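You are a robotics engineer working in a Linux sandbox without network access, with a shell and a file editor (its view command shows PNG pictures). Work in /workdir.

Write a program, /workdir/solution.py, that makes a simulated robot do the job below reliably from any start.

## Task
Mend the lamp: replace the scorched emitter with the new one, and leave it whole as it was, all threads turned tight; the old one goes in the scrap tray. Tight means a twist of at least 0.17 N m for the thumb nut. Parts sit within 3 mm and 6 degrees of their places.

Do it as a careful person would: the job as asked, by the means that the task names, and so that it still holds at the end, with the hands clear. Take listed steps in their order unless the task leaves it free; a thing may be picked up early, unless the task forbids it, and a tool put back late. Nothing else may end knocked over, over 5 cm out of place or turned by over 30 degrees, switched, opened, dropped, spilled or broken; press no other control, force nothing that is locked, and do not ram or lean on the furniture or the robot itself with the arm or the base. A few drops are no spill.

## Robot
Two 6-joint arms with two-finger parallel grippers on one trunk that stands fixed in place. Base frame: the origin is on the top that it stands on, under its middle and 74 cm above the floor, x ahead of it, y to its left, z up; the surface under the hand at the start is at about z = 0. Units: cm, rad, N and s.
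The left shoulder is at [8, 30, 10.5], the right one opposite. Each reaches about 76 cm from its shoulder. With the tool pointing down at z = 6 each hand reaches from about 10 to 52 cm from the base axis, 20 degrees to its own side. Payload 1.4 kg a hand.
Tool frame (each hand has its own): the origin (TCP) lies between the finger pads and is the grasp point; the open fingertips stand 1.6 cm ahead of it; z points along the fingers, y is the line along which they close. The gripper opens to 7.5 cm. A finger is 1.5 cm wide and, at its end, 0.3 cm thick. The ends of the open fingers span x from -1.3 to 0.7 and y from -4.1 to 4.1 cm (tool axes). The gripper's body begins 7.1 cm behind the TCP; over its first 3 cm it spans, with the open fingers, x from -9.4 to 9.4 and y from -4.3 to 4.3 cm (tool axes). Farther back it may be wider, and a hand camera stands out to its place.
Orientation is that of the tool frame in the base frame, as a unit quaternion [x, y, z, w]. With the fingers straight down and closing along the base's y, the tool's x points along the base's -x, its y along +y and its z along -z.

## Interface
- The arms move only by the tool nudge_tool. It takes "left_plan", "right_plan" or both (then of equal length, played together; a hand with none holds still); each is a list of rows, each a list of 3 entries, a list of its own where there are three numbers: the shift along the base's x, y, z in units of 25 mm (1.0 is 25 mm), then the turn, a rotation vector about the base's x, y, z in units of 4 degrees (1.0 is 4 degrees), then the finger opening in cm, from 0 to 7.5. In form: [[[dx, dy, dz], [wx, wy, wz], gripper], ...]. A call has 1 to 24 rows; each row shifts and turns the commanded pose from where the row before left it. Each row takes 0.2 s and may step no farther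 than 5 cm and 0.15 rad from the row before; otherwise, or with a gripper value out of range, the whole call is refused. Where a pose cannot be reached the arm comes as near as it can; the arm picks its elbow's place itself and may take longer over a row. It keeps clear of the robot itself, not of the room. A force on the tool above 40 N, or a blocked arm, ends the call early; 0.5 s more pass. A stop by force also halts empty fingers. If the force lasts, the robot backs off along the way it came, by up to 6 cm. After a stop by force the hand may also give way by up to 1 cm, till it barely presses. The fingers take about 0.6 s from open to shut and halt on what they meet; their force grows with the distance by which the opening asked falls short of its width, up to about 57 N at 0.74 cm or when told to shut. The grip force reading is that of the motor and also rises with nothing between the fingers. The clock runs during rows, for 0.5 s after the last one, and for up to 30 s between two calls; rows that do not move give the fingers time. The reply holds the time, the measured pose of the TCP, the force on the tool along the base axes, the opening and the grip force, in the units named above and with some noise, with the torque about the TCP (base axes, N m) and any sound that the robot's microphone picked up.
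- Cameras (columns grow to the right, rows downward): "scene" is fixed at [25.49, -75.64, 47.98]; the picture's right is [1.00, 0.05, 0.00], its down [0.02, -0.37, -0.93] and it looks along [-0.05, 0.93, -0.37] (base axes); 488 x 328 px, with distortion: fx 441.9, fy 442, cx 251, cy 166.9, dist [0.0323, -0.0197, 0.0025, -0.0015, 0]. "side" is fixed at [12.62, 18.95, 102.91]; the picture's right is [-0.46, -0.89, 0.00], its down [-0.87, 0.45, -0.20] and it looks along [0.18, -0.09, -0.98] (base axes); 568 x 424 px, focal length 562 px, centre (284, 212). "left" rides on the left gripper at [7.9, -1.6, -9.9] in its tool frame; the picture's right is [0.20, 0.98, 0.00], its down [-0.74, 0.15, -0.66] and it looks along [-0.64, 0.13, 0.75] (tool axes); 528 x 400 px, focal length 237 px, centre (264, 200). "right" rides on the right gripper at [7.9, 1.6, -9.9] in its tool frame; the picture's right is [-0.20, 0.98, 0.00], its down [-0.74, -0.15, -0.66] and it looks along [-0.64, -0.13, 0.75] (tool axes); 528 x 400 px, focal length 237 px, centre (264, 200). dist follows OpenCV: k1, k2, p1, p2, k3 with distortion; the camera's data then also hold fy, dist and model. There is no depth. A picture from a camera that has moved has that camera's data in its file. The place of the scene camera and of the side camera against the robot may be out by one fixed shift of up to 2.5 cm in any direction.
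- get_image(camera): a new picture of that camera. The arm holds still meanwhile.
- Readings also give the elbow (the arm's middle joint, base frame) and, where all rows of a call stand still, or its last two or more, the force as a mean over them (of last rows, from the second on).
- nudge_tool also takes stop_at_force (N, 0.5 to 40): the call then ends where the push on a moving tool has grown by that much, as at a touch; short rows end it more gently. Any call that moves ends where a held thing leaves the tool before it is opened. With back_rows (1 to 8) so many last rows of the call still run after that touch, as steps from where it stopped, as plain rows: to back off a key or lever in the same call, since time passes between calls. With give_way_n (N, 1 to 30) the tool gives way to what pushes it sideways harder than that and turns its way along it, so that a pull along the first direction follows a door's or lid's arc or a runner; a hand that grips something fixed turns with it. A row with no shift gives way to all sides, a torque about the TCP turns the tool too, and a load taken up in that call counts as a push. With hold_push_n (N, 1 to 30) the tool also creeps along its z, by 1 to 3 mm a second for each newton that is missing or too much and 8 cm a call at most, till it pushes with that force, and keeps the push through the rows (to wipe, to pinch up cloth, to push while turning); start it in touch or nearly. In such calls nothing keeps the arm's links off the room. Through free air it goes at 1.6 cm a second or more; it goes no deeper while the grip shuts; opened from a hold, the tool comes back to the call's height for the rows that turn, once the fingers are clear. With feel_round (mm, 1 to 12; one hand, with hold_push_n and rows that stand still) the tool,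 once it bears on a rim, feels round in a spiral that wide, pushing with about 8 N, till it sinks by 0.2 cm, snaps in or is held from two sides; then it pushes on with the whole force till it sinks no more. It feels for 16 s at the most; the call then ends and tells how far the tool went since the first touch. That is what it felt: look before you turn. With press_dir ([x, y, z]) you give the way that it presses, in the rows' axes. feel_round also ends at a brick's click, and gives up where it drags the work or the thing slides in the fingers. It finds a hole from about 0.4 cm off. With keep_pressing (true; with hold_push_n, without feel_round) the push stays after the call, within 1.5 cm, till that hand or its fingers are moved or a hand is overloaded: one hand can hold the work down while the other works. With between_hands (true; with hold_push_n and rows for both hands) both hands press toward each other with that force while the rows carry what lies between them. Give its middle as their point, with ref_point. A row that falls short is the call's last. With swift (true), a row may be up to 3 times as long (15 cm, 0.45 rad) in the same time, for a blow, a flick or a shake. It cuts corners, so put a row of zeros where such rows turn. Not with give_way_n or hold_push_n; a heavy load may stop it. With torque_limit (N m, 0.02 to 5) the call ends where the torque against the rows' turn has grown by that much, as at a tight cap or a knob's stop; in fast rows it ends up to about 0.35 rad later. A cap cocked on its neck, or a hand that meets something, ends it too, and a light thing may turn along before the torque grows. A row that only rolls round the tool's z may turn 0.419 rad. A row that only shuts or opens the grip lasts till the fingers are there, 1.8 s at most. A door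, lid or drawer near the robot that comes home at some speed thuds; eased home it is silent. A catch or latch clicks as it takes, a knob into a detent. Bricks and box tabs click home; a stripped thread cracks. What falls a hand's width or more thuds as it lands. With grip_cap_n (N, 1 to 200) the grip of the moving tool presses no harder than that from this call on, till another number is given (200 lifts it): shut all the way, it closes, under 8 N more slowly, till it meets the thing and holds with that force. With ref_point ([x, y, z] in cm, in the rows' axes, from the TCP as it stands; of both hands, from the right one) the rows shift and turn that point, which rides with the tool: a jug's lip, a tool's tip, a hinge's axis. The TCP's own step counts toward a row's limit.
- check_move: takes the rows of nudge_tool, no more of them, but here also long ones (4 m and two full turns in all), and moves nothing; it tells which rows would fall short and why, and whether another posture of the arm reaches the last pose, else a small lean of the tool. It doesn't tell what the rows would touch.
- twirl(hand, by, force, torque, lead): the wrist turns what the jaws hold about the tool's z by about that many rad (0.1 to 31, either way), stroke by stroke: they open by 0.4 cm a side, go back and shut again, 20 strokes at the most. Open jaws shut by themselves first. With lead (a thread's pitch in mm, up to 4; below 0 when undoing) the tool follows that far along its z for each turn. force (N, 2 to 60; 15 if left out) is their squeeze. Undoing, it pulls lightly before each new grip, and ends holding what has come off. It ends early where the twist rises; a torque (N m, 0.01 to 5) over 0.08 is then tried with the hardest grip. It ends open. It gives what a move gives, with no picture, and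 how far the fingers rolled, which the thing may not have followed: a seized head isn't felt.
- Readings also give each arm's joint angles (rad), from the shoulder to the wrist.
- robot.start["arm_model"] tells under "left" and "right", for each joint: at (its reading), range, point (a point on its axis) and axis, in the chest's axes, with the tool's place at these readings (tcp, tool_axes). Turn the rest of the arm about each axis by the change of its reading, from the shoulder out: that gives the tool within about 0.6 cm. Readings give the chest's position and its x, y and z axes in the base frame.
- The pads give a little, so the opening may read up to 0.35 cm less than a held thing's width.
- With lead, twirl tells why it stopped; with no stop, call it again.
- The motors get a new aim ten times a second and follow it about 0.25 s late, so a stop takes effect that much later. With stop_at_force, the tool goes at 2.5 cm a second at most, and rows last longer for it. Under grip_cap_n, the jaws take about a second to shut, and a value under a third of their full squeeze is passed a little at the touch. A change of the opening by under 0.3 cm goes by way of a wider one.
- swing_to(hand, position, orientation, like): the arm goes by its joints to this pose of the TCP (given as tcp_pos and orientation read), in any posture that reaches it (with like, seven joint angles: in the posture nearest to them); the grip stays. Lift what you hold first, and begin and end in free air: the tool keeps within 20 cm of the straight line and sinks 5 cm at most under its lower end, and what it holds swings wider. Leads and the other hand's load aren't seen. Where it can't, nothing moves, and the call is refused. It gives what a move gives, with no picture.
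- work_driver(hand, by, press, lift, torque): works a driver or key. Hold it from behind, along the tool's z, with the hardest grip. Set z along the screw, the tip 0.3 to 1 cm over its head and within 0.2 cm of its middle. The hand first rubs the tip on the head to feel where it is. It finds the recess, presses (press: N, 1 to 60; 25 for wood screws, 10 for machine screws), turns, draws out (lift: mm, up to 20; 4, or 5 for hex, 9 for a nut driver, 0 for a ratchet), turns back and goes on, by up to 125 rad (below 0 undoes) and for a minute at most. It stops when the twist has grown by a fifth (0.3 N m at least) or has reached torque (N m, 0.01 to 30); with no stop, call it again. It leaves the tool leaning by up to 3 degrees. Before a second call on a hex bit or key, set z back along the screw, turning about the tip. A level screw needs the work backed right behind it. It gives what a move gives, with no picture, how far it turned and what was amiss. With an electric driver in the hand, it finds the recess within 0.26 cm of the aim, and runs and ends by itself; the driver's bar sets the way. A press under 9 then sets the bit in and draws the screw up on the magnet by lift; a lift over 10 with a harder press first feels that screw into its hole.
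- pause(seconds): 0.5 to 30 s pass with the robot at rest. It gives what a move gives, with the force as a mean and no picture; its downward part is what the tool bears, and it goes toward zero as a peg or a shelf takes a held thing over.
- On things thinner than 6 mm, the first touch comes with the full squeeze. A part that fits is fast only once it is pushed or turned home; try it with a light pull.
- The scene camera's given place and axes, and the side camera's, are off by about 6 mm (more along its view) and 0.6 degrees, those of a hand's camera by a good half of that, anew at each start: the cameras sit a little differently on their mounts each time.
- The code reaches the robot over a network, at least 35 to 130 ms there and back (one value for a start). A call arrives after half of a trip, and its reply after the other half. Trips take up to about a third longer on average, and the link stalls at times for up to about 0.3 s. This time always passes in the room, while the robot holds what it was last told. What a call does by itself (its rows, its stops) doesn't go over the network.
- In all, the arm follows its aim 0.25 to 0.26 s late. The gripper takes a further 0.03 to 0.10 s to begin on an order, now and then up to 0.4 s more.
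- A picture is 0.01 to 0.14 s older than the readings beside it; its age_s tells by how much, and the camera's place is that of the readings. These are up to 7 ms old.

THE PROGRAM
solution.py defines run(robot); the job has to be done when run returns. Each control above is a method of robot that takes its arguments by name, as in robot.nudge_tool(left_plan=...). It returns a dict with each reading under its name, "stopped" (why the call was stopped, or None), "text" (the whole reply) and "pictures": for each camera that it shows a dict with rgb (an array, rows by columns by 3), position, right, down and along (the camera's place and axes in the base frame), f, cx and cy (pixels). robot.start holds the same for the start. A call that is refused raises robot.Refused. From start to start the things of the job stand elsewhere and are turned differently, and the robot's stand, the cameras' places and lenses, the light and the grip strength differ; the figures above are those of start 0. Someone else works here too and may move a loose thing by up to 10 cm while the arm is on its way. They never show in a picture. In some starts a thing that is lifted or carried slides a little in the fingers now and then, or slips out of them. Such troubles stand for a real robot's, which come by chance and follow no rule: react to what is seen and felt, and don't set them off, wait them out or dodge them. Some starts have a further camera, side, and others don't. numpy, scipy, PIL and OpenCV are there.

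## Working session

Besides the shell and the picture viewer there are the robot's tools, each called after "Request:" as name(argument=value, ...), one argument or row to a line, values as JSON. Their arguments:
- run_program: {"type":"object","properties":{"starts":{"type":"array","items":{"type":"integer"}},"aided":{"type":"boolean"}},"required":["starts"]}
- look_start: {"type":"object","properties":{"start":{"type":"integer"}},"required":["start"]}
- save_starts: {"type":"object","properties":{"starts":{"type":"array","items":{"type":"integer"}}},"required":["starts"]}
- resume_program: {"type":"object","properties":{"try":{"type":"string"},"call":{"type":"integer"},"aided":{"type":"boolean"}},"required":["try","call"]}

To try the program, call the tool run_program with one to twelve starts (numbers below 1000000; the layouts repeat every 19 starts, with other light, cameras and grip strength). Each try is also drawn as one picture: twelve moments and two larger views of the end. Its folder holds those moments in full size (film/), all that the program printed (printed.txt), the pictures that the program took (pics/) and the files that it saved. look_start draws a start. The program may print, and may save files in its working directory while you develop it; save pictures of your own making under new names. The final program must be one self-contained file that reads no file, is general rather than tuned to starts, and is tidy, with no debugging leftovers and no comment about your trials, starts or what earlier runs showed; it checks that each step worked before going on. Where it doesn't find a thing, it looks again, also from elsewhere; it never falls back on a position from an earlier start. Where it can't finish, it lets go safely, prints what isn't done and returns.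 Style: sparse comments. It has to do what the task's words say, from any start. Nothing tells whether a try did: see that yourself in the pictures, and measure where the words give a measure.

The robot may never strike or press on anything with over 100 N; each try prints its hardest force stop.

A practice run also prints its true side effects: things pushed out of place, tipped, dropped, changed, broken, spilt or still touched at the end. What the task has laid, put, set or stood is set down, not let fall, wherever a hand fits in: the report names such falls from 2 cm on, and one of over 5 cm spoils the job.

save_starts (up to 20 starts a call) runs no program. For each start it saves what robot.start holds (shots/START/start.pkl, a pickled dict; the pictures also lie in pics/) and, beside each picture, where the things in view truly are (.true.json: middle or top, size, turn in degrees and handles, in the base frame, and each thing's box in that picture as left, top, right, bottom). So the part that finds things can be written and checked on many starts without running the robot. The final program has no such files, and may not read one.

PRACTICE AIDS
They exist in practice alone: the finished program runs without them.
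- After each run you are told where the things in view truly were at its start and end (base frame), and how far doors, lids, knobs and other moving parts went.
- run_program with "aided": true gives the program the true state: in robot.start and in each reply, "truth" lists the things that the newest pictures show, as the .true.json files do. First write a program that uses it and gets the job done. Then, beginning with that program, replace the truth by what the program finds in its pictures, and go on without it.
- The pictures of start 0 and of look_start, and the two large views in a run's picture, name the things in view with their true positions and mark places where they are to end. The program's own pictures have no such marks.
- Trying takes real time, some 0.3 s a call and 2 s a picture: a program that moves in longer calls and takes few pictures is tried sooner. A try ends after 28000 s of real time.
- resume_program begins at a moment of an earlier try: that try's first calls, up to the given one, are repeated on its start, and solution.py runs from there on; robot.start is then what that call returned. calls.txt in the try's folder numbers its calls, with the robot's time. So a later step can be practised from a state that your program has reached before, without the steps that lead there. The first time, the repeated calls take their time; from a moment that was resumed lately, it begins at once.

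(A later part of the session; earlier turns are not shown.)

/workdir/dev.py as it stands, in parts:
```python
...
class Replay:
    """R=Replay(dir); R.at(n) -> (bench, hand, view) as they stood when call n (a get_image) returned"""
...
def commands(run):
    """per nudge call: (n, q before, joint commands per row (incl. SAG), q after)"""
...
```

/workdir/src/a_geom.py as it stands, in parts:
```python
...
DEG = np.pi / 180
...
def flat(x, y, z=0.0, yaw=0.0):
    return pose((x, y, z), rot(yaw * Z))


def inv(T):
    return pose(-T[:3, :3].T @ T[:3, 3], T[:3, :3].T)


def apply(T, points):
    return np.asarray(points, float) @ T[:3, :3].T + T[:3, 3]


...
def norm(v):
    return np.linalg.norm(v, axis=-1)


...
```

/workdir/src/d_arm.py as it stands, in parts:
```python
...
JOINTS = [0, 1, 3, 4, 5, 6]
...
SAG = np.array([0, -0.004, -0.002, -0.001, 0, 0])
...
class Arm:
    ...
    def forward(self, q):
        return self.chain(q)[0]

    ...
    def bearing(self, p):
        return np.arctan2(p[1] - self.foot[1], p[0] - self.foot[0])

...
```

```bash
cd /workdir && cat > y11.py <<'E'
from dev import *
import sys
f=lambda x,k=100:' '.join('%4d'%round(v*k) for v in x)
for run in sys.argv[1:]:
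    R=Replay(run);a,C=commands(run);C={c[0]:c for c in C};print(run);prev=None
    for l in open(f'runs/{run}/out.txt'):
        w=l.split()
        if len(w)>3 and w[2]=='pull' and prev: print('   pull',w[3])
        if len(w)>3 and w[2]=='miss':
            n=int(w[0]);S=R.L[n+1][2]['state'];held=R.L[n][2]['state']['hands'][a.name][3]
            if held<5: continue
            T,g,_=S['things'][held];L=S['things'][0][0]
            st=min((apply(L,(0,y,7.81)) for y in(-3.4,3.4)),key=lambda p:norm(p-T[:3,3]))
            q=np.array(R.L[n-1][2][a.name+'_joint angles'])[JOINTS]
            T=a.forward(q+S['hands'][a.name][2])@inv(g)
            F=flat(*st,a.bearing(st));m=inv(F)@T;k=inv(F)@a.forward(q+S['hands'][a.name][1])@inv(prev[4] if prev and prev[0]==n-2 else g)
            k2=inv(F)@a.forward(q+S['hands'][a.name][1])@inv(g)
            c=C.get(n-1)
            if c and len(c[2])==5 and prev and prev[0]==n-2:
                want=c[2][-1]-SAG-c[1]
                if abs(want[1])>0.012 and abs(np.delete(want,1)).max()<0.002:
                    print(n,f(prev[1]),'->',f(m[:3,3]),'|kin d',f(k[:3,3]-prev[2]),'|dq',f(q-prev[3],1000),'|tilt',f(m[:2,2]/DEG,1),'| j6 %.1f'%q[5])
            prev=(n,m[:3,3],k2[:3,3],q,g)
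E
python3 y11.py 025_start108 025_start117 025_start116 024_start112 023_start106
```

```text
025_start108
241   -2    4   38 ->    2  -11   14 |kin d   -2  -14  -32 |dq    2   12    0    0   -4    0 |tilt   -1    2 | j6 1.6
251    2    1   33 ->    2  -15   19 |kin d    0  -11  -21 |dq    0   10   -2    2   -6    0 |tilt    1    1 | j6 1.6
265    1   -6   26 ->    1   -6   14 |kin d   -6   -6  -17 |dq    1    7   -1    3   -1    0 |tilt    1    0 | j6 1.6
267    1   -6   14 ->    2   -7   15 |kin d    0   -4    0 |dq    2    0    0    0    1    0 |tilt    0    0 | j6 1.6
269    2   -7   15 ->    2   -6   14 |kin d    6   -1    5 |dq    0    0   -2    0   -1    0 |tilt    0    0 | j6 1.6
271    2   -6   14 ->    3   -7   14 |kin d    0    6    2 |dq   -2    3   -4    4    0    0 |tilt    1    0 | j6 1.6
273    3   -7   14 ->    4   -7   15 |kin d    0   -6   -3 |dq    2    2   -1    1    0    0 |tilt    1    0 | j6 1.6
291    1   -5   30 ->    1   -8   15 |kin d    2   -5  -16 |dq    0    7   -1    0   -3    0 |tilt    1    1 | j6 1.6
309    2   -6   30 ->    1   -8   15 |kin d   -4   -1  -19 |dq   -1    9   -2    3   -2    0 |tilt    1    0 | j6 1.6
317    0   -4   28 ->    0   -9   16 |kin d   -1    2  -20 |dq   -2    9   -2    2   -2    0 |tilt    1    1 | j6 1.6
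327   -6   -1   33 ->    3  -10   13 |kin d    4   -5  -19 |dq    0    9   -2    0   -3    0 |tilt    0    0 | j6 1.6
348   -4    2   40 ->    1  -11   10 |kin d    4   -7  -27 |dq    0   12   -2    0   -4    0 |tilt   -1    1 | j6 1.6
371    1    4   37 ->    1   -8   12 |kin d    1   -2  -27 |dq   -1   12   -2    1   -3    0 |tilt    0    1 | j6 1.7
   pull 1.36
386    0   -5   25 ->    3  -15   14 |kin d    4    3   -8 |dq   -2    5   -2    0   -2   -1 |tilt   -1    2 | j6 1.7
402    1   -3   41 ->    4  -18   19 |kin d    6   -5  -23 |dq    0   14   -6    3   -3    0 |tilt    0    1 | j6 1.7
418    5   -1   39 ->    5  -20   19 |kin d   -4   -4  -24 |dq   -2   11   -2    2   -5   -5 |tilt   -1    2 | j6 1.7
447   -1    3   26 ->   -1   -5    6 |kin d   -1   -7  -19 |dq    1    9   -2    2   -2    0 |tilt    0    1 | j6 1.5
   pull 0.05
512    3    5   29 ->    3   -9    8 |kin d   -1   -4  -21 |dq   -1    9   -2    2   -4    0 |tilt   -1    2 | j6 1.5
524    1    2   38 ->    3  -16   13 |kin d   -4  -12  -28 |dq    0   10    0    1   -6    0 |tilt    0    2 | j6 1.5
538   -1   -5   30 ->    2  -10   14 |kin d   -7   -4  -26 |dq    0    9    0    2   -2    1 |tilt    1    0 | j6 1.5
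546   -1   -1   32 ->    1  -12   12 |kin d    2   -7  -21 |dq    0    9   -2    1   -4    0 |tilt    0    1 | j6 1.5
556   -3    4   32 ->    3  -15   14 |kin d    0  -13  -21 |dq    1    9   -2    2   -5    1 |tilt    0    1 | j6 1.5
562    4    0   44 ->    4  -18   15 |kin d   -8  -18  -25 |dq    0   10   -1    4   -9    0 |tilt    0    2 | j6 1.5
574    1   -5   30 ->    0  -13   17 |kin d   -1   -4  -21 |dq    0    7    0    0   -2    0 |tilt    1    0 | j6 1.6
586   -4    3   33 ->    4  -12   11 |kin d    4  -12  -21 |dq    2    9   -2    0   -3    0 |tilt   -1    2 | j6 1.6
615    0    3   35 ->    3  -11   11 |kin d    3   -7  -26 |dq    0   11   -2    0   -4   -2 |tilt    0    2 | j6 1.5
625    3   -4   22 ->    2   -8   13 |kin d    2   -3   -9 |dq    0    5   -2    1   -2    0 |tilt    0    1 | j6 1.6
635   -3    4   41 ->    1   -3    9 |kin d    1  -17  -30 |dq    3   12   -2    1   -4    0 |tilt    1    0 | j6 1.6
   pull 1.23
646   -1    4   42 ->    2   -4    4 |kin d    4   -7  -30 |dq    0   12   -2    0   -4    0 |tilt   -1    1 | j6 1.6
   pull 1.19
686    3   -5   29 ->    4   -8    8 |kin d   -1    1  -20 |dq   -2    7    0    0   -3    0 |tilt   -1    2 | j6 1.6
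722    1   -8   32 ->    3  -15   18 |kin d   -1  -10  -15 |dq    2    7   -2    2   -2    0 |tilt    0    1 | j6 1.6
775    2    0   37 ->   -1   -3   -1 |kin d   -7  -10  -30 |dq    0   12   -2    4   -5    0 |tilt    1    1 | j6 0.6
   pull 0.08
025_start117
233   -2    4   38 ->   -4   -4    2 |kin d   -2   -4  -40 |dq    0   12    0    0    2    0 |tilt    1    1 | j6 -1.5
   pull 0.0
300    0    1   43 ->   -4   -7    2 |kin d   -9   -1  -49 |dq    0   17    0    2    0    0 |tilt    1    1 | j6 -1.5
   pull 1.15
313   -2    5   37 ->   -7   -5   -1 |kin d   -9   -1  -41 |dq    0   14    0    2    0    0 |tilt    0    2 | j6 -1.8
   pull 1.1
343    4    0   30 ->   -8   -1   -4 |kin d   -6   -1  -32 |dq    0   11    0    1    0    1 |tilt    0    1 | j6 -1.6
   pull 0.16
025_start116
251   -1   -1   45 ->   -4   -2   -2 |kin d   -4   11  -55 |dq    2   16    0    0   -2    0 |tilt    1    1 | j6 -1.5
   pull 0.08
371    1   -5   25 ->   -5   -4   -4 |kin d   -2    6  -27 |dq    2   11   -2    2    0    0 |tilt    0    2 | j6 -1.7
   pull 0.09
024_start112
273    0   -1   29 ->    0   -2    2 |kin d   -9   -5  -29 |dq    2   12   -2    4    1   -2 |tilt   -1    2 | j6 1.6
   pull 1.18
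290   -5    0   37 ->    3  -13   13 |kin d    9   -9  -19 |dq    0   11   -4    0   -5    0 |tilt   -1    3 | j6 1.7
   pull 1.12
330   -1    1   35 ->    1   -1    8 |kin d   -3    3  -35 |dq    0   14   -2    1    2   -4 |tilt   -1    2 | j6 1.5
   pull 0.12
   pull 0.09
   pull 0.08
447    3    4   31 ->    2   -2   -8 |kin d   -1   -6  -38 |dq    0   14   -1    0   -3   -2 |tilt    0    1 | j6 1.6
   pull 0.07
023_start106
275    1    0   32 ->    2   -5    6 |kin d   -5   -1  -36 |dq    0   14    0    0    0   -3 |tilt   -1    1 | j6 1.6
   pull 0.07
368    3    2   32 ->    4   -6    9 |kin d   -2   -4  -27 |dq    0   10    0    0   -2    0 |tilt    0    1 | j6 1.5
   pull 0.06
```

```bash
cd /workdir && wc -l src/*.py logw.py && cat src/a_geom.py src/d_arm.py
```

```text
  130 src/a_geom.py
  264 src/b_vision.py
  117 src/c_models.py
   76 src/c_view.py
  176 src/d_arm.py
  179 src/e_bench.py
  147 src/f_hand.py
  438 src/g_job.py
  246 src/h_nuts.py
   37 logw.py
 1810 total
"""Replaces the scorched emitter of the UV lamp. Lengths in cm, angles in rad, poses as 4x4 matrices."""
import contextlib
import functools
import itertools

import cv2
import numpy as np
from scipy.optimize import least_squares
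from scipy.spatial import ConvexHull
from scipy.spatial.transform import Rotation

DEG = np.pi / 180
X, Y, Z = np.eye(3)
RANDOM = np.random.default_rng(0)


# ---------------------------------------------------------------- geometry

def rot(vector):
    return cv2.Rodrigues(np.asarray(vector, float))[0]


def rotvec(R):
    return Rotation.from_matrix(R).as_rotvec()


def pose(p=(0, 0, 0), R=np.eye(3)):
    T = np.eye(4)
    T[:3, :3], T[:3, 3] = R, p
    return T


def poses(points, rotations):
    shape = np.broadcast_shapes(points.shape[:-1], rotations.shape[:-2])
    T = np.zeros(shape + (4, 4), np.float32)
    T[..., :3, :3], T[..., :3, 3], T[..., 3, 3] = rotations, points, 1
    return T.reshape(-1, 4, 4)


def flat(x, y, z=0.0, yaw=0.0):
    return pose((x, y, z), rot(yaw * Z))


def inv(T):
    return pose(-T[:3, :3].T @ T[:3, 3], T[:3, :3].T)


def apply(T, points):
    return np.asarray(points, float) @ T[:3, :3].T + T[:3, 3]


def step(twist):
    return pose(twist[:3], rot(twist[3:]))


def twist_of(T):
    return np.r_[T[:3, 3], rotvec(T[:3, :3])]


def raised(T, height):
    return pose(height * Z) @ T


def yaw_of(T):
    return np.arctan2(T[1, 0], T[0, 0])


def tilt_of(T):
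    return np.arccos(np.clip(T[2, 2], -1, 1))


def angle_between(a, b):
    return np.arccos(np.clip(unit(a) @ unit(b), -1, 1))


def swing(a, b):
    """The least turn, as a rotation vector, that takes direction a to direction b."""
    return unit(np.cross(a, b) + 1e-8 * Y) * angle_between(a, b)


def toward(angle):
    return np.array([np.cos(angle), np.sin(angle)])


def wrap(angle):
    return (angle + np.pi) % (2 * np.pi) - np.pi


def unit(v):
    return v / np.maximum(np.linalg.norm(v, axis=-1, keepdims=True), 1e-9)


def norm(v):
    return np.linalg.norm(v, axis=-1)


def corners(low, high):
    return np.array(list(itertools.product(*zip(low, high))), float)


def grid(xs, ys):
    return np.stack(np.meshgrid(xs, ys, 0.0, indexing='ij'), axis=-1).reshape(-1, 3)


class Solid:
    """A convex body."""

    def __init__(self, points):
        self.points = np.asarray(points, float)
        hull = ConvexHull(self.points)
        planes = np.unique(hull.equations.round(6), axis=0)
        self.normals, self.offsets, self.faces = planes[:, :3], planes[:, 3], self.points[hull.simplices]

    def skin(self, spacing):
        """Points spread over the surface."""
        a, b, c = self.faces.transpose(1, 0, 2)
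        area = np.cumsum(norm(np.cross(b - a, c - a)) / 2)
        which = np.searchsorted(area, np.arange(0, area[-1], spacing ** 2))
        return (self.faces[which] * RANDOM.dirichlet((1, 1, 1), len(which))[..., None]).sum(axis=1)

    def distance(self, points):
        return (points @ self.normals.T + self.offsets).max(axis=-1)

    def hides(self, eye, points, margin):
        a = points @ self.normals.T + self.offsets - margin
        b = eye @ self.normals.T + self.offsets - margin
        t = a / np.where(abs(a - b) < 1e-9, 1e-9, a - b)
        enter = np.where(a > 0, np.where(b > 0, 9, t), 0).max(axis=1)
        leave = np.where((b > 0) & (a <= 0), t, 1).min(axis=1)
        return enter < leave


# ---------------------------------------------------------------- one arm

JOINTS = [0, 1, 3, 4, 5, 6]
DOWN = pose(R=np.diag([-1.0, 1.0, -1.0]))
# A joint rests under a command of SAG from its angle, and trails a moving command by DRAG.
SAG = np.array([0, -0.004, -0.002, -0.001, 0, 0])
DRAG = np.array([0.008, 0.019, 0.015, 0.015, 0.013, 0.012])
# A command held for one row moves a joint by KICK_GAIN times what it has beyond KICK.
KICK = np.array([0.014, 0.032, 0.026, 0.022, 0.020, 0.019])
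KICK_GAIN = np.array([0.3, 0.65, 0.7, 0.38, 0.38, 0.42])


class Trouble(Exception):
    pass


def downward(p, heading, lean=0.0):
    """The fingers point down, the camera looks toward the heading; lean swings the fingertips that way."""
    return flat(*p, heading) @ pose(R=rot(-lean * Y)) @ DOWN


def heading_of(T):
    return np.arctan2(-T[0, 1], T[1, 1])


class Arm:
    """Joint-wise control through the tool's rows, so that each joint's friction can be allowed for."""

    def __init__(self, robot, name):
        self.robot, self.name = robot, name
        self.side = 1 if name == 'left' else -1
        model, chest = robot.start['arm_model'][name], np.array(robot.start['chest position'])
        self.zero, self.limits = np.array(model['at'])[JOINTS], np.array(model['range'])[JOINTS]
        self.points, self.axes = np.array(model['point'])[JOINTS] + chest, unit(np.array(model['axis'])[JOINTS])
        self.home = pose(model['tcp'] + chest, Rotation.from_matrix(np.array(model['tool_axes']).T).as_matrix())
        self.foot = self.points[0, :2]
        self.bias = np.zeros(6)
        self.kick = {1: KICK.copy(), -1: KICK.copy()}
        self.read(robot.start)
        self.sent, self.opening = self.forward(self.q), min(self.gap, 7.5)
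        self.mount = inv(Picture(robot.start['pictures'][name]).told) @ self.sent

    def read(self, reply):
        self.reply = reply
        self.q = np.array(reply[self.name + '_joint angles'])[JOINTS]
        self.gap = reply[self.name + '_finger_gap']
        return reply

    def chain(self, q):
        R, t, axes, points = np.eye(3), np.zeros(3), np.empty((6, 3)), np.empty((6, 3))
        for i in range(6):
            axes[i], points[i] = R @ self.axes[i], R @ self.points[i] + t
            R = R @ rot(self.axes[i] * (q[i] - self.zero[i]))
            t = points[i] - R @ self.points[i]
        return pose(t, R) @ self.home, axes, points

    def forward(self, q):
        return self.chain(q)[0]

    def jacobian(self, q, point=(0, 0, 0)):
        T, axes, points = self.chain(q)
        return T, np.vstack([np.cross(axes, apply(T, point) - points).T, axes.T])

    def tool(self):
        return self.forward(self.q + self.bias)

    def bearing(self, p):
        return np.arctan2(p[1] - self.foot[1], p[0] - self.foot[0])

    def solve(self, T, seed=None):
        """The joint readings at which the tool truly has this pose, or None."""
        if seed is None:
            bearing = self.bearing(apply(T, apply(inv(self.home), self.points[5])))
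            q = self.zero.copy()
            q[0] = bearing * np.sign(self.axes[0, 2])
            q[5] = wrap(heading_of(T) - bearing) * np.sign(self.axes[5, 2])
        else:
            q = seed + self.bias
        for _ in range(20):
            now, J = self.jacobian(q)
            miss = np.r_[T[:3, 3] - now[:3, 3], cv2.Rodrigues(T[:3, :3] @ now[:3, :3].T)[0].ravel()]
            if abs(miss).max() < 1e-4:
                return q - self.bias
            change = np.linalg.solve(J.T @ J + 1e-9 * np.eye(6), J.T @ miss)
            q = q + change / max(1, abs(change).max() / 0.4)
        return None

    def room(self, q):
        """How far the joints are from their ends and the elbow from straight."""
        if q is None:
            return -1.0
        return min((q - self.limits[:, 0]).min(), (self.limits[:, 1] - q).min(), (q[2] - 0.3) / 2)

    def send(self, commands, opening=None, **options):
        """Plays joint commands, one a row, after the fingers have gone to the opening."""
        rows, stride = [], 3 if options.get('swift') else 1
        if opening is not None:
            self.opening = float(opening)
            rows.append([[0, 0, 0], [0, 0, 0], self.opening])
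        for q in commands:
            T = self.forward(np.clip(q + SAG, self.limits[:, 0] + 0.02, self.limits[:, 1] - 0.02))
            shift, turn = T[:3, 3] - self.sent[:3, 3], rotvec(T[:3, :3] @ self.sent[:3, :3].T)
            n = 1 + int(max(norm(shift) / 4.9, norm(turn) / 0.148) / stride)
            # The robot keeps its command to a tenth of a millimetre.
            shift = (shift / n).round(2)
            rows += [[(shift / 2.5).tolist(), (turn / DEG / 4 / n).tolist(), float(self.opening)]] * n
            self.sent = pose(self.sent[:3, 3] + n * shift, T[:3, :3])
        for i in range(0, len(rows), 24):
            reply = self.read(self.robot.nudge_tool(**{self.name + '_plan': rows[i:i + 24]}, **options))
            if reply['stopped']:
                self.relax()
                return reply
        return reply

    def relax(self):
        """Puts the command where the arm stands."""
        self.sent = self.forward(self.q + SAG)
        orientation = Rotation.from_matrix(self.sent[:3, :3]).as_quat()
        with contextlib.suppress(self.robot.Refused):
            self.read(self.robot.swing_to(hand=self.name, position=self.sent[:3, 3].tolist(),
                                          orientation=orientation.tolist(), like=np.insert(self.q, 2, 0).tolist()))

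    def fingers(self, opening, **options):
        return self.send([], opening, **options)

    def follow(self, path, rest=2, **options):
        commands, lead = [], np.zeros(6)
        for before, q in zip([self.q] + path, path):
            lead = np.clip(lead + (q - before) / 0.005, -1, 1)
            commands.append(q + DRAG * lead)
        return self.send(commands + commands[-1:] * rest, **options)

    def between(self, A, B, pace=3.0):
        """Poses from A to B, round the arm's foot."""
        def spread(T):
            bearing, heading = self.bearing(T[:3, 3]), heading_of(T)
            lean = rotvec(rot(-heading * Z) @ (T @ DOWN)[:3, :3])
            return np.r_[bearing, norm(T[:2, 3] - self.foot), T[2, 3], bearing + wrap(heading - bearing), lean]
        a, b = spread(A), spread(B)
        n = 1 + int(max(norm(B[:3, 3] - A[:3, 3]) / pace, norm(b[3:] - a[3:]) / 0.13))
        return [flat(*(self.foot + v[1] * toward(v[0])), v[2], v[3]) @ pose(R=rot(v[4:])) @ DOWN
                for v in np.linspace(a, b, n + 1)[1:]]

    def move(self, *stops, pace=3.0, **options):
        path, q = [], self.q
        for A, B in zip((self.tool(),) + stops, stops):
            for T in self.between(A, B, pace):
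                q = self.solve(T, q)
                if q is None:
                    raise Trouble('a pose is out of reach')
                path.append(q)
        return self.follow(path, **options)

    def hop(self, change):
        """Moves each joint by a small angle: far ones by a held command, near ones by a short kick."""
        start, way = self.q, np.sign(change)
        far = abs(change) > np.array([0.007, 0.014, 0.014, 0.012, 0.012, 0.012])
        held = np.where(far, change + way * (DRAG + 0.002), 0)
        kick = np.where(far, held, way * np.where(way > 0, self.kick[1], self.kick[-1]) + change / KICK_GAIN)
        self.send([start + held] * (3 if far.any() else 1) + [start + kick, start + change])
        short = (start + change - self.q) * way / KICK_GAIN
        for i in np.flatnonzero((way != 0) & ~far):
            table = self.kick[int(way[i])]
            table[i] = np.clip(table[i] + 0.3 * np.clip(short[i], -0.012, 0.012), 0.55 * KICK[i], 1.8 * KICK[i])

    def correct(self, T, point=(0, 0, 0), height=0.15, lean=0.9 * DEG):
        """One hop toward T. The wrist, which takes finer steps, alone places the point if height and lean allow."""
        now, J = self.jacobian(self.q + self.bias, point)
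        miss = np.r_[apply(T, point) - apply(now, point), rotvec(T[:3, :3] @ now[:3, :3].T)]
        change = np.r_[0, 0, 0, np.linalg.solve(J[[0, 1, 5], 3:], miss[[0, 1, 5]])]
        left = miss - J @ change
        if abs(left[2]) > height or norm(left[3:5]) > lean:
            change = np.linalg.solve(J, miss)
        self.hop(np.where(abs(change) > (0.0015, 0.002, 0.002, 0.0008, 0.001, 0.003), change, 0))
```

```bash
cd /workdir && cat src/g_job.py
```

```text
# ---------------------------------------------------------------- looking about

def find_lamp(view, foot):
    ground = grid(np.arange(5.0, 60), np.arange(-60.0, 60))
    ground = ground[(norm(ground[:, :2] - foot) < 46) & view.open_to_view(apply(view.world, ground + SINK_TOP * Z))]
    places = view.climb(LAMP, lying(LAMP, ground, [Z]), np.array([1, 1, 1, 0.3, 0.3, 1]))
    fit = max((view.refine(LAMP, T, T, springs(1, 0.1)) for T in places), key=lambda one: one.score)
    T = inv(view.world) @ fit.T
    brass = min(view.likeness(NUT, fit.T @ flat(0, y, NUT_FOOT))[0] for y in (-STUD_Y, STUD_Y))
    LOG('find_lamp', round(fit.support, 2), round(fit.count), round(brass, 2), round(view.likeness(LAMP, fit.T)[0], 2), T[:3, 3], round(tilt_of(T) / DEG, 1))
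    upright = tilt_of(T) < 10 * DEG and abs(T[2, 3]) < 4
    return fit if upright and fit.support > 0.45 and fit.count > 150 and brass > 0.35 and view.likeness(LAMP, fit.T)[0] > 0.7 else None


def choose_hand(hands):
    """The hand nearest to the lamp, with a view from it and the lamp's fit in that. The other hand is parked."""
    for hand in hands:
        hand.move(raised(hand.tool(), 2), hand.post(0, 26, 15), hand.post(-0.45, 22, 15))
    for inward, hand in itertools.product((0.55, 0.85, 0.2, -0.2), hands):
        hand.move(hand.post(inward, 24, 19, 0.35))
        view = hand.look()
        fit = find_lamp(view, hand.foot)
        if fit and (inv(view.world) @ fit.T)[1, 3] * hand.side > -2:
            return hand, view, fit
        hand.park()
    raise Trouble('the lamp was not found')


class Worker:
    """Finds, picks up, sets down and fits loose parts."""

    def __init__(self, hand):
        self.hand, self.bench = hand, hand.bench

    def survey(self, view, fit):
        hand, bench = self.hand, self.bench
        views, sightings = [view], [(view.q, fit)]
        lamp = hand.calibrate(sightings, inv(view.world) @ fit.T)
        stations = ((0, 12, 15, 0), (-0.7, 10, 14, 0.3), (-1.6, 4, 14, 0), (0, 2, 13, 0), (1.6, 4, 14, 0), (0.7, 9, 13, 0))
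        for i, station in enumerate(stations):
            hand.move(hand.facing(lamp[:3, 3], *station), opening=3.0 if i < 2 else 7.5)
            views.append(hand.look(study=i < 2))
            fit = views[-1].locate(LAMP, views[-1].world @ lamp, springs(1, 0.05), reach=25)
            if fit.support > 0.45:
                sightings.append((hand.q, fit))
                lamp = hand.calibrate(sightings, lamp)
        if len(sightings) < 4:
            raise Trouble('the lamp could not be measured')
        for view in views:
            view.world = hand.mount @ inv(hand.forward(view.q + hand.bias))
        lamp = max((lamp, lamp @ flat(0, 0, 0, np.pi)), key=lambda T: sum(
            view.refine(LAMP, view.world @ T, view.world @ T, springs(0.3, 0.02)).score for view in views))
        places = [flat(0, 0), flat(0, 0, SINK_TOP), flat(0, 0, FRAME_FOOT), flat(0, STUD_Y, NUT_FOOT), flat(0, -STUD_Y, NUT_FOOT)]
        for thing, place in zip([bench.lamp, bench.old, bench.frame] + bench.nuts, places):
            thing.pose, thing.lost, thing.mounted = lamp @ place, False, thing in (bench.old, bench.frame)
        for post in ((1.0, 22, 16), (0.6, 14, 14), (-0.1, 14, 14), (0.0, 24, 16)):
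            hand.move(hand.post(*post))
            views.append(hand.look())
        bench.chart(*views)
        for thing in (bench.tray, bench.new):
            spotted = [(bench.spot(thing, view), thing.pose) for view in views]
            spotted = [(fit.score, T) for fit, T in spotted if fit and T[2, 3] < 0.5]
            if spotted:
                thing.pose = max(spotted, key=lambda pair: pair[0])[1]
            else:
                self.find(thing)
            bench.chart()

    def viewpoints(self, thing):
        hand = self.hand
        places = ([] if thing.pose is None else [thing.middle()]) + [self.bench.lamp.middle()]
        for place, (turn, back) in itertools.product(places, ((0, 5), (1.6, 2), (-1.6, 2))):
            yield hand.facing(place, turn, back, 14)
        for (radius, lean), inward in itertools.product(((22, 0), (34, 0.2), (13, 0)), (1.0, 0.5, 0.0, -0.5)):
            yield hand.post(inward, radius, 15, lean)

    def find(self, thing, view=None):
        hand, bench = self.hand, self.bench
        thing.lost, thing.mounted, fell = True, False, thing.grip is not None
        for view in filter(None, itertools.chain([view or hand.look()], map(hand.look_from, list(self.viewpoints(thing))))):
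            bench.chart(view)
            if (bench.spot(thing, view) or (fell and bench.spot(thing, view, askew=True))) and self.confirm(thing):
                LOG('FOUND', thing.name, thing.pose[:3, 3], round(yaw_of(thing.pose) / DEG), round(tilt_of(thing.pose) / DEG))
                return
        thing.mirages = []
        raise Trouble(f'the {thing.name} was not found')

    def confirm(self, thing):
        """Looks whether a thing just spotted shows in the same place from another side."""
        hand, place = self.hand, thing.middle()
        seen_from = wrap(np.arctan2(*(place - apply(hand.tool(), inv(hand.mount)[:3, 3]))[1::-1]) - hand.bearing(place))
        turns = [turn for turn in (0, -0.9, 0.9, -1.7, 1.7) if abs(turn - seen_from) > 0.6]
        for view in filter(None, (hand.look_from(hand.facing(place, turn, 2, place[2] + 5)) for turn in turns[:3])):
            before = thing.pose
            self.bench.chart(view)
            if self.bench.track(thing, view, twins=True) and norm(thing.middle() - place) < 1.5:
                return True
            thing.pose = before
        thing.lost = True
        thing.mirages.append(place)
        return False

    def sight(self, thing, twins=False):
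        """Looks at a thing from close by. If it is not in its place, finds it and returns False."""
        view = self.hand.look()
        self.bench.chart(view)
        fit = self.bench.track(thing, view, twins)
        if fit:
            self.hand.anchor(view, thing.pose, fit)
        else:
            thing.mirages.append(thing.middle())
            self.find(thing, view)
        return fit is not None

    # ------------------------------------------------------------ picking up

    def grips(self, part):
        """(cost, tool pose, width) for the ways to grip the part as it lies."""
        T, body = part.pose, part.model.solids[-1].points
        waist, size, R = body.mean(axis=0), np.ptp(body, axis=0), part.pose[:3, :3]
        if part.model is NUT:
            closings = [(R @ rot(k * np.pi / 8 * Z) @ X, 2.4, 0) for k in range(16)]
        else:
            closings = [(s * R[:, i], size[i], cost) for i, cost in enumerate((0, 0.6, 0.3)) for s in (-1, 1)]
        shifts = (0, -2.5, 2.5) if part.model is FRAME else (0,) if part.model is NUT else (0, -1, 1)
        for y, width, cost in closings:
            if abs(y[2]) > 0.75:
                continue
            down = unit(y * y[2] - Z)
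            square = np.arctan2(np.cross(down, -R[:, 2]) @ y, -down @ R[:, 2])
            along = unit(np.cross(y, R[:, 2])) if abs(y @ R[:, 2]) < 0.5 else R[:, 1]
            for roll in np.r_[np.clip(square, -0.95, 0.95), np.arange(-0.9, 0.91, 0.06)]:
                z = rot(roll * y) @ down
                tool = pose(apply(T, waist), np.c_[np.cross(y, z), y, z]) @ pose((-0.1, 0, -1.1))
                sunk = tool[2, 3] + min(tool[2, :3] @ (x, 0, TIP) for x in FINGER_CUTS[0][1:3]) - apply(T, waist)[2] + waist[2]
                turn = abs(wrap(heading_of(tool) - self.hand.bearing(T[:3, 3])))
                habit = part.grip is not None and part.model is not NUT and y @ R @ part.grip[:3, 1] > 0.9
                for shift, rise in itertools.product(shifts, (0.22, 0.45, 0.8)):
                    yield (cost + angle_between(z, -R[:, 2]) + 0.4 * rise + 0.1 * abs(shift) + 0.02 * turn ** 2 - 0.1 * habit,
                           pose(shift * along + (rise - sunk) * Z) @ tool, width)

    def above(self, part, T, height=1.0):
        """T drawn back between the fingers' faces till their tips are that high over the part."""
        y = T[:3, 1]
        way = unit(Z - y * y[2])
        return pose(way * (part.span()[1] + height - apply(T, TIP * Z)[2]) / way[2]) @ T

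    def choose_grip(self, part):
        hand = self.hand
        for cost, T, width in sorted(self.grips(part), key=lambda grip: grip[0]):
            for opening in (width + 1.4, width + 0.7):
                if hand.slack(T, opening, part) < 0:
                    continue
                hover = self.above(part, T)
                way_in = [pose(p, T[:3, :3]) for p in np.linspace(T[:3, 3], hover[:3, 3], 4)[1:]] + [raised(hover, h) for h in (1.5, 3)]
                if all(hand.slack(S, opening, part) > 0 for S in way_in) and hand.reaches(T, way_in[-1]):
                    LOG('grip', part.name, round(cost, 2), round(opening - width, 1), T[:3, 3], round(heading_of(T), 2), round(np.pi - tilt_of(T), 2))
                    return inv(part.pose) @ T, width, opening
        part.lost = True
        raise Trouble(f'the {part.name} cannot be gripped where it lies')

    def pick(self, part):
        hand, planned = self.hand, None
        if part.lost:
            self.find(part)
        for attempt in range(16):
            fresh = planned is None or norm(twist_of(inv(planned) @ part.pose) * (1, 1, 1, 6, 6, 6)) > 0.8
            if fresh:
                planned, (grip, width, opening) = part.pose, self.choose_grip(part)
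            hover = self.above(part, part.pose @ grip)
            miss = twist_of(pose(-TIP * Z) @ inv(hand.tool()) @ hover @ pose(TIP * Z))
            if norm(miss[:3]) > 1.2 or norm(miss[3:]) > 0.15 or hand.opening != opening:
                hand.travel(hover, opening)
            elif norm(miss[:2]) > 0.15 + 0.02 * attempt or norm(miss[3:]) > 0.035 + 0.004 * attempt or attempt == 0:
                hand.correct(hover, TIP * Z, 0.3, 1.3 * DEG)
            else:
                hand.move(part.pose @ grip, pace=0.6)
                if self.close_on(part, grip, width):
                    return
                continue
            self.sight(part, twins=fresh)
        raise Trouble(f'the {part.name} could not be gripped')

    def close_on(self, part, grip, width):
        hand, expected = self.hand, part.middle()
        back = self.above(part, hand.tool(), 2)
        view = hand.look()
        fit = self.bench.track(part, view)
        if fit and norm(part.middle() - expected) < 0.6:
            hand.anchor(view, part.pose, fit)
            LOG('at', twist_of(inv(part.pose @ grip) @ hand.tool()) / (1, 1, 1, DEG, DEG, DEG))
            miss = apply(inv(hand.tool()) @ part.pose @ grip, TIP * Z) - TIP * Z
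            if (abs(miss) > (0.2, 0.35, 0.13)).any():
                hand.correct(part.pose @ grip, TIP * Z, 0.1)
            hand.fingers(max(width - 0.9, 0))
            LOG('closed', hand.gap, width)
            if abs(hand.gap - width + 0.1) < 0.3:
                hand.held, part.grip, part.mounted, part.mirages = part, inv(part.pose) @ hand.tool(), False, []
                return True
            hand.fingers(width + 1.2)
        hand.move(back, pace=1)
        self.sight(part, twins=True)
        return False

    def lift(self, height):
        hand, part = self.hand, self.hand.held
        q, before = hand.q, hand.tool()
        hand.move(raised(before, height), pace=0.5)
        if part and hand.tool()[2, 3] < before[2, 3] + height - 0.9:
            hand.send([q])
            hand.held = None
            raise Trouble(f'the {part.name} is stuck')

    def back_off(self):
        """After a mishap: frees the fingers of anything that they are not meant to hold, and rises."""
        hand = self.hand
        if not hand.held and hand.gap > hand.opening + 0.2:
            hand.fingers(min(hand.gap + 1.2, 7.5))
        self.lift(np.clip(13 - hand.tool()[2, 3], 0, 3))

    def let_go(self):
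        hand, part = self.hand, self.hand.held
        hand.send([hand.q])
        hand.held = None
        opening = next((hand.gap + more for more in (1.3, 0.9) if hand.slack(raised(hand.tool(), 0.5), hand.gap + more, part) > 0), hand.gap + 0.6)
        hand.move(self.above(part, hand.tool(), 1.8), opening=opening, pace=0.8)

    def held_squarely(self):
        part = self.hand.held
        tips = apply(part.grip, TIP * Z)
        if part.model is NUT:
            return tilt_of(part.grip) > np.pi - 0.12 and norm(tips[:2]) < 0.6 and -0.2 < tips[2] < 1.1
        return tilt_of(part.grip) > np.pi - 0.25 and abs(part.grip[0, 1]) > 0.9 and tips[2] > -0.1

    # ------------------------------------------------------------ setting down

    def attitudes(self, any_side):
        """(cost, the tool's turn at heading zero) with which the held part comes to rest, the more upright the cheaper."""
        part = self.hand.held
        grip = part.grip
        if part.model is NUT:
            grip = flat(0, 0, 0, -np.arctan2(grip[1, 1], grip[0, 1])) @ grip
        for up, (lean, leeway) in itertools.product((Z, X, -X, Y, -Y, -Z), ((0, 0), (0, 0.09), (0, 0.18), (0, 0.3), (0, 0.45), (0.25, 0.3), (0.45, 0.5))):
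            R = downward((0, 0, 0), 0, lean)[:3, :3]
            turn = swing(R @ grip[:3, :3].T @ up, Z)
            if up[2] or leeway < 0.2:
                yield (0 if any_side else 20) * (1 - up[2]) + 6 * leeway + norm(turn), rot(unit(turn) * max(norm(turn) - leeway, 0)) @ R

    def over(self, spot, R):
        """The tool's pose with that turn at which the held part touches down, its middle over the spot."""
        part = self.hand.held
        T = pose(R=R) @ inv(part.grip)
        return pose(spot - np.r_[apply(T, part.model.middle)[:2], apply(T, part.model.outline)[:, 2].min()], R)

    def choose_landing(self, spots, costs, any_side):
        hand, bench, part = self.hand, self.bench, self.hand.held
        fingers, options = gripper_points(hand.gap + 1.4), []
        points = np.vstack([fingers, apply(inv(part.grip), part.model.outline)])
        for cost, R in self.attitudes(any_side):
            if (apply(self.over(np.zeros(3), R), fingers)[:, 2] + 0.1 > np.minimum(0.1 * (TIP - fingers[:, 2]), 0.6)).all():
                for i, turn in itertools.product(np.argsort(costs)[:80], np.linspace(-1.8, 1.8, 9)):
                    heading = hand.bearing(spots[i]) + turn
                    options.append((cost + costs[i] + 0.1 * turn ** 2 + 0.3 * abs(wrap(heading - heading_of(hand.tool()))), i, heading, R))
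        for _, i, heading, R in sorted(options, key=lambda option: option[0]):
            T = self.over(spots[i], rot(heading * Z) @ R)
            if bench.clearance(apply(raised(T, 1.0), points), part).min() > 0.85 and hand.reaches(raised(T, -1), raised(T, 5)):
                if hand.slack(raised(T, 0.3), hand.gap + 1.4, part) > 0:
                    return spots[i], T[:3, :3]
        raise Trouble(f'there is no room for the {part.name}')

    def touch_down(self, T):
        hand = self.hand
        for depth in (0.5, 1.0, 1.6):
            hand.move(raised(T, -depth), pace=0.5)
            LOG('down', round(hand.tool()[2, 3] - T[2, 3], 2), depth)
            if hand.tool()[2, 3] > T[2, 3] - depth + 0.25:
                break
        self.let_go()

    def set_aside(self):
        """Sets the held part down on a roomy spot of the table."""
        hand, bench, part = self.hand, self.bench, self.hand.held
        for _ in range(4):
            free = cv2.distanceTransform((bench.bare & (bench.heights == 0)).astype(np.uint8), cv2.DIST_L2, 5).ravel()
            room = np.minimum(free, bench.distance(CELLS + 0.5 * Z, bench.known(part))) - part.model.radius
            radius = norm(CELLS[:, :2] - hand.foot)
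            costs = 0.1 * norm(CELLS[:, :2] - part.middle()[:2]) + (abs(radius - 28) / 8) ** 2 + 0.8 * np.maximum(5 - room, 0)
            good = (room > 1.5) & (radius < 45)
            spot, R = self.choose_landing(CELLS[good], costs[good], False)
            LOG('aside', part.name, spot)
            hand.travel(raised(self.over(spot, R), 3))
            view = hand.look()
            around = CELLS[norm(CELLS - spot) < part.model.radius + 1]
            points = apply(view.world, around)
            taken = view.open_to_view(points, bench.others(view)) & ~view.colours[TABLE][view.pixels(points)]
            LOG('taken', taken.sum(), len(taken))
            if taken.sum() < 3 + 0.1 * len(around):
                self.touch_down(self.over(spot, R))
                self.sight(part, twins=True)
                return
            bench.bare[bench.cells(around[taken])] = False
            bench.chart()
        raise Trouble(f'there is no room for the {part.name}')

    def in_tray(self, part):
        return (abs(apply(inv(self.bench.tray.pose), part.middle())) < (4.5, 6.0, 2.9)).all()

    def discard(self, part):
        hand, tray = self.hand, self.bench.tray
        if not hand.held:
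            if part.lost:
                self.find(part)
            if self.in_tray(part):
                return
            self.pick(part)
            self.lift(1.5)
        inside, landing = grid(np.linspace(-1.6, 1.6, 5), np.linspace(-3, 3, 7)) + 0.4 * Z, None
        for _ in range(8):
            if tray.lost:
                self.find(tray)
            if landing is None:
                spot, R = self.choose_landing(apply(tray.pose, inside), 0.3 * norm(inside), True)
                landing = apply(inv(tray.pose), spot)
            T, before = self.over(apply(tray.pose, landing), R), tray.pose
            hand.travel(raised(T, 4.2))
            if not self.sight(tray) or norm(twist_of(inv(before) @ tray.pose) * (1, 1, 1, 6, 6, 6)) > 1:
                landing = None
                continue
            T = self.over(apply(tray.pose, landing), R)
            hand.move(raised(T, 3), raised(T, 1.5), pace=0.8)
            self.touch_down(T)
            self.sight(part)
            if self.in_tray(part):
                part.grip = None
                return
            break
        raise Trouble(f'the {part.name} is not in the scrap tray')

    # ------------------------------------------------------------ fitting parts

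    def take_squarely(self, part):
        """Picks the part up, by way of the table as often as it takes to turn it upright."""
        for _ in range(5):
            if not self.hand.held:
                self.pick(part)
                self.lift(1.5)
            self.hand.look()
            LOG('held', apply(part.grip, TIP * Z), round(180 - tilt_of(part.grip) / DEG, 1))
            if self.held_squarely():
                return
            self.set_aside()
        raise Trouble(f'the {part.name} could not be gripped squarely')

    def miss(self, part, seat):
        """The held part's shift and turn from its seat, as a new picture shows them."""
        self.hand.look_at_lamp()
        if part.model is NUT:
            spin = flat(0, 0, 0, yaw_of(inv(seat) @ part.pose))
            part.grip, part.pose = spin @ part.grip, part.pose @ inv(spin)
        miss = twist_of(inv(seat) @ part.pose)
        LOG('miss', miss / (1, 1, 1, DEG, DEG, DEG))
        if not self.held_squarely() and miss[2] > 0.3:
            raise Trouble(f'the {part.name} slid in the fingers')
        return miss

    def thread(self, part, seat, tips):
        """Brings the held part's holes onto the pins or studs, which stand that high over the seat. Returns the seat as turned."""
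        hand = self.hand
        turns = np.arange(0, 2 * np.pi, np.pi / 12 if part.model is NUT else np.pi)
        wanted = STROKE if part.model is NUT else 0

        def cost(T):
            tool = T @ inv(part.grip)
            turn = abs(wrap(heading_of(tool) - hand.bearing(T[:3, 3]) - wanted))
            return turn + 10 * (not hand.reaches(tool, raised(tool, 3))) - (part.model is FRAME and np.allclose(T, seat))
        seat = min((seat @ flat(0, 0, 0, turn) for turn in turns), key=cost)
        hand.travel(raised(seat, STUD_TOP + 1.2 - seat[2, 3]) @ part.grip)
        slack = 0.045
        for _ in range(50):
            miss = self.miss(part, seat)
            off, over = norm(miss[:2]) + 0.7 * part.model.radius * abs(miss[5]), miss[2] - tips
            if part.model is NUT and over < 0.03 and off < 0.09:
                return seat
            if part.model is not NUT and over < -0.12 and off < 0.25:
                hand.move(raised(hand.tool(), -miss[2] - 0.3), pace=0.4)
                if self.miss(part, seat)[2] < 0.3:
                    return seat
                self.lift(tips + 0.5)
            elif over < 0.4 and off < slack + 0.03 * (over < 0.1) and norm(miss[3:5]) < 2.5 * DEG:
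                # The shoulder alone lowers the hand with the least swerve.
                hand.hop(-(max(over, 0.15) + 0.3) / hand.jacobian(hand.q)[1][2, 1] * np.eye(6)[1])
                slack = 0.045
            elif over < 0.06:
                self.lift(0.35 - over)
            else:
                height = 0.25 if off < 0.3 or over < 0.5 else 0.6
                goal = raised(seat, tips + height) @ part.grip
                if over > height + 0.35:
                    hand.move(goal, pace=max(0.2, over / 5))
                else:
                    hand.correct(goal, inv(part.grip)[:3, 3], 0.12, 1.5 * DEG)
                slack = min(slack + 0.003, 0.09)
        raise Trouble(f'the {part.name} does not go onto its seat')

    def seated(self, part, height):
        """Looks whether the part sits in the middle of the lamp at that height."""
        part.mounted = False
        view = self.hand.look_at_lamp()
        others = self.bench.others(view, part)
        seat = min((self.bench.lamp.pose @ flat(0, 0, height, turn) for turn in (0, np.pi)),
                   key=lambda T: abs(yaw_of(inv(T) @ part.pose)))
        fit = view.locate(part.model, view.world @ seat, springs(0.3, 0.05), others)
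        miss = twist_of(inv(view.world @ seat) @ fit.T)
        LOG('seated', part.name, miss / (1, 1, 1, DEG, DEG, DEG))
        part.lost = self.bench.judge(part, view, fit, others) is None or norm(miss[:3]) > 0.3 or norm(miss[3:]) > 5 * DEG
        part.mounted = not part.lost
        part.pose = seat @ flat(miss[0], miss[1], 0, miss[5]) if part.mounted else seat
        return part.mounted

    def fit(self, part, height, tips):
        self.take_squarely(part)
        self.thread(part, self.bench.lamp.pose @ flat(0, 0, height), tips - height)
        self.let_go()
        if not self.seated(part, height):
            raise Trouble(f'the {part.name} is not on its seat')

    def clear_away(self, part):
        """Gets the part off the lamp and onto the table."""
        if not self.hand.held:
            if part.lost:
                self.find(part)
            if part.span()[1] < 4.5:
                return
            self.pick(part)
            self.lift(2.5)
        self.set_aside()
```

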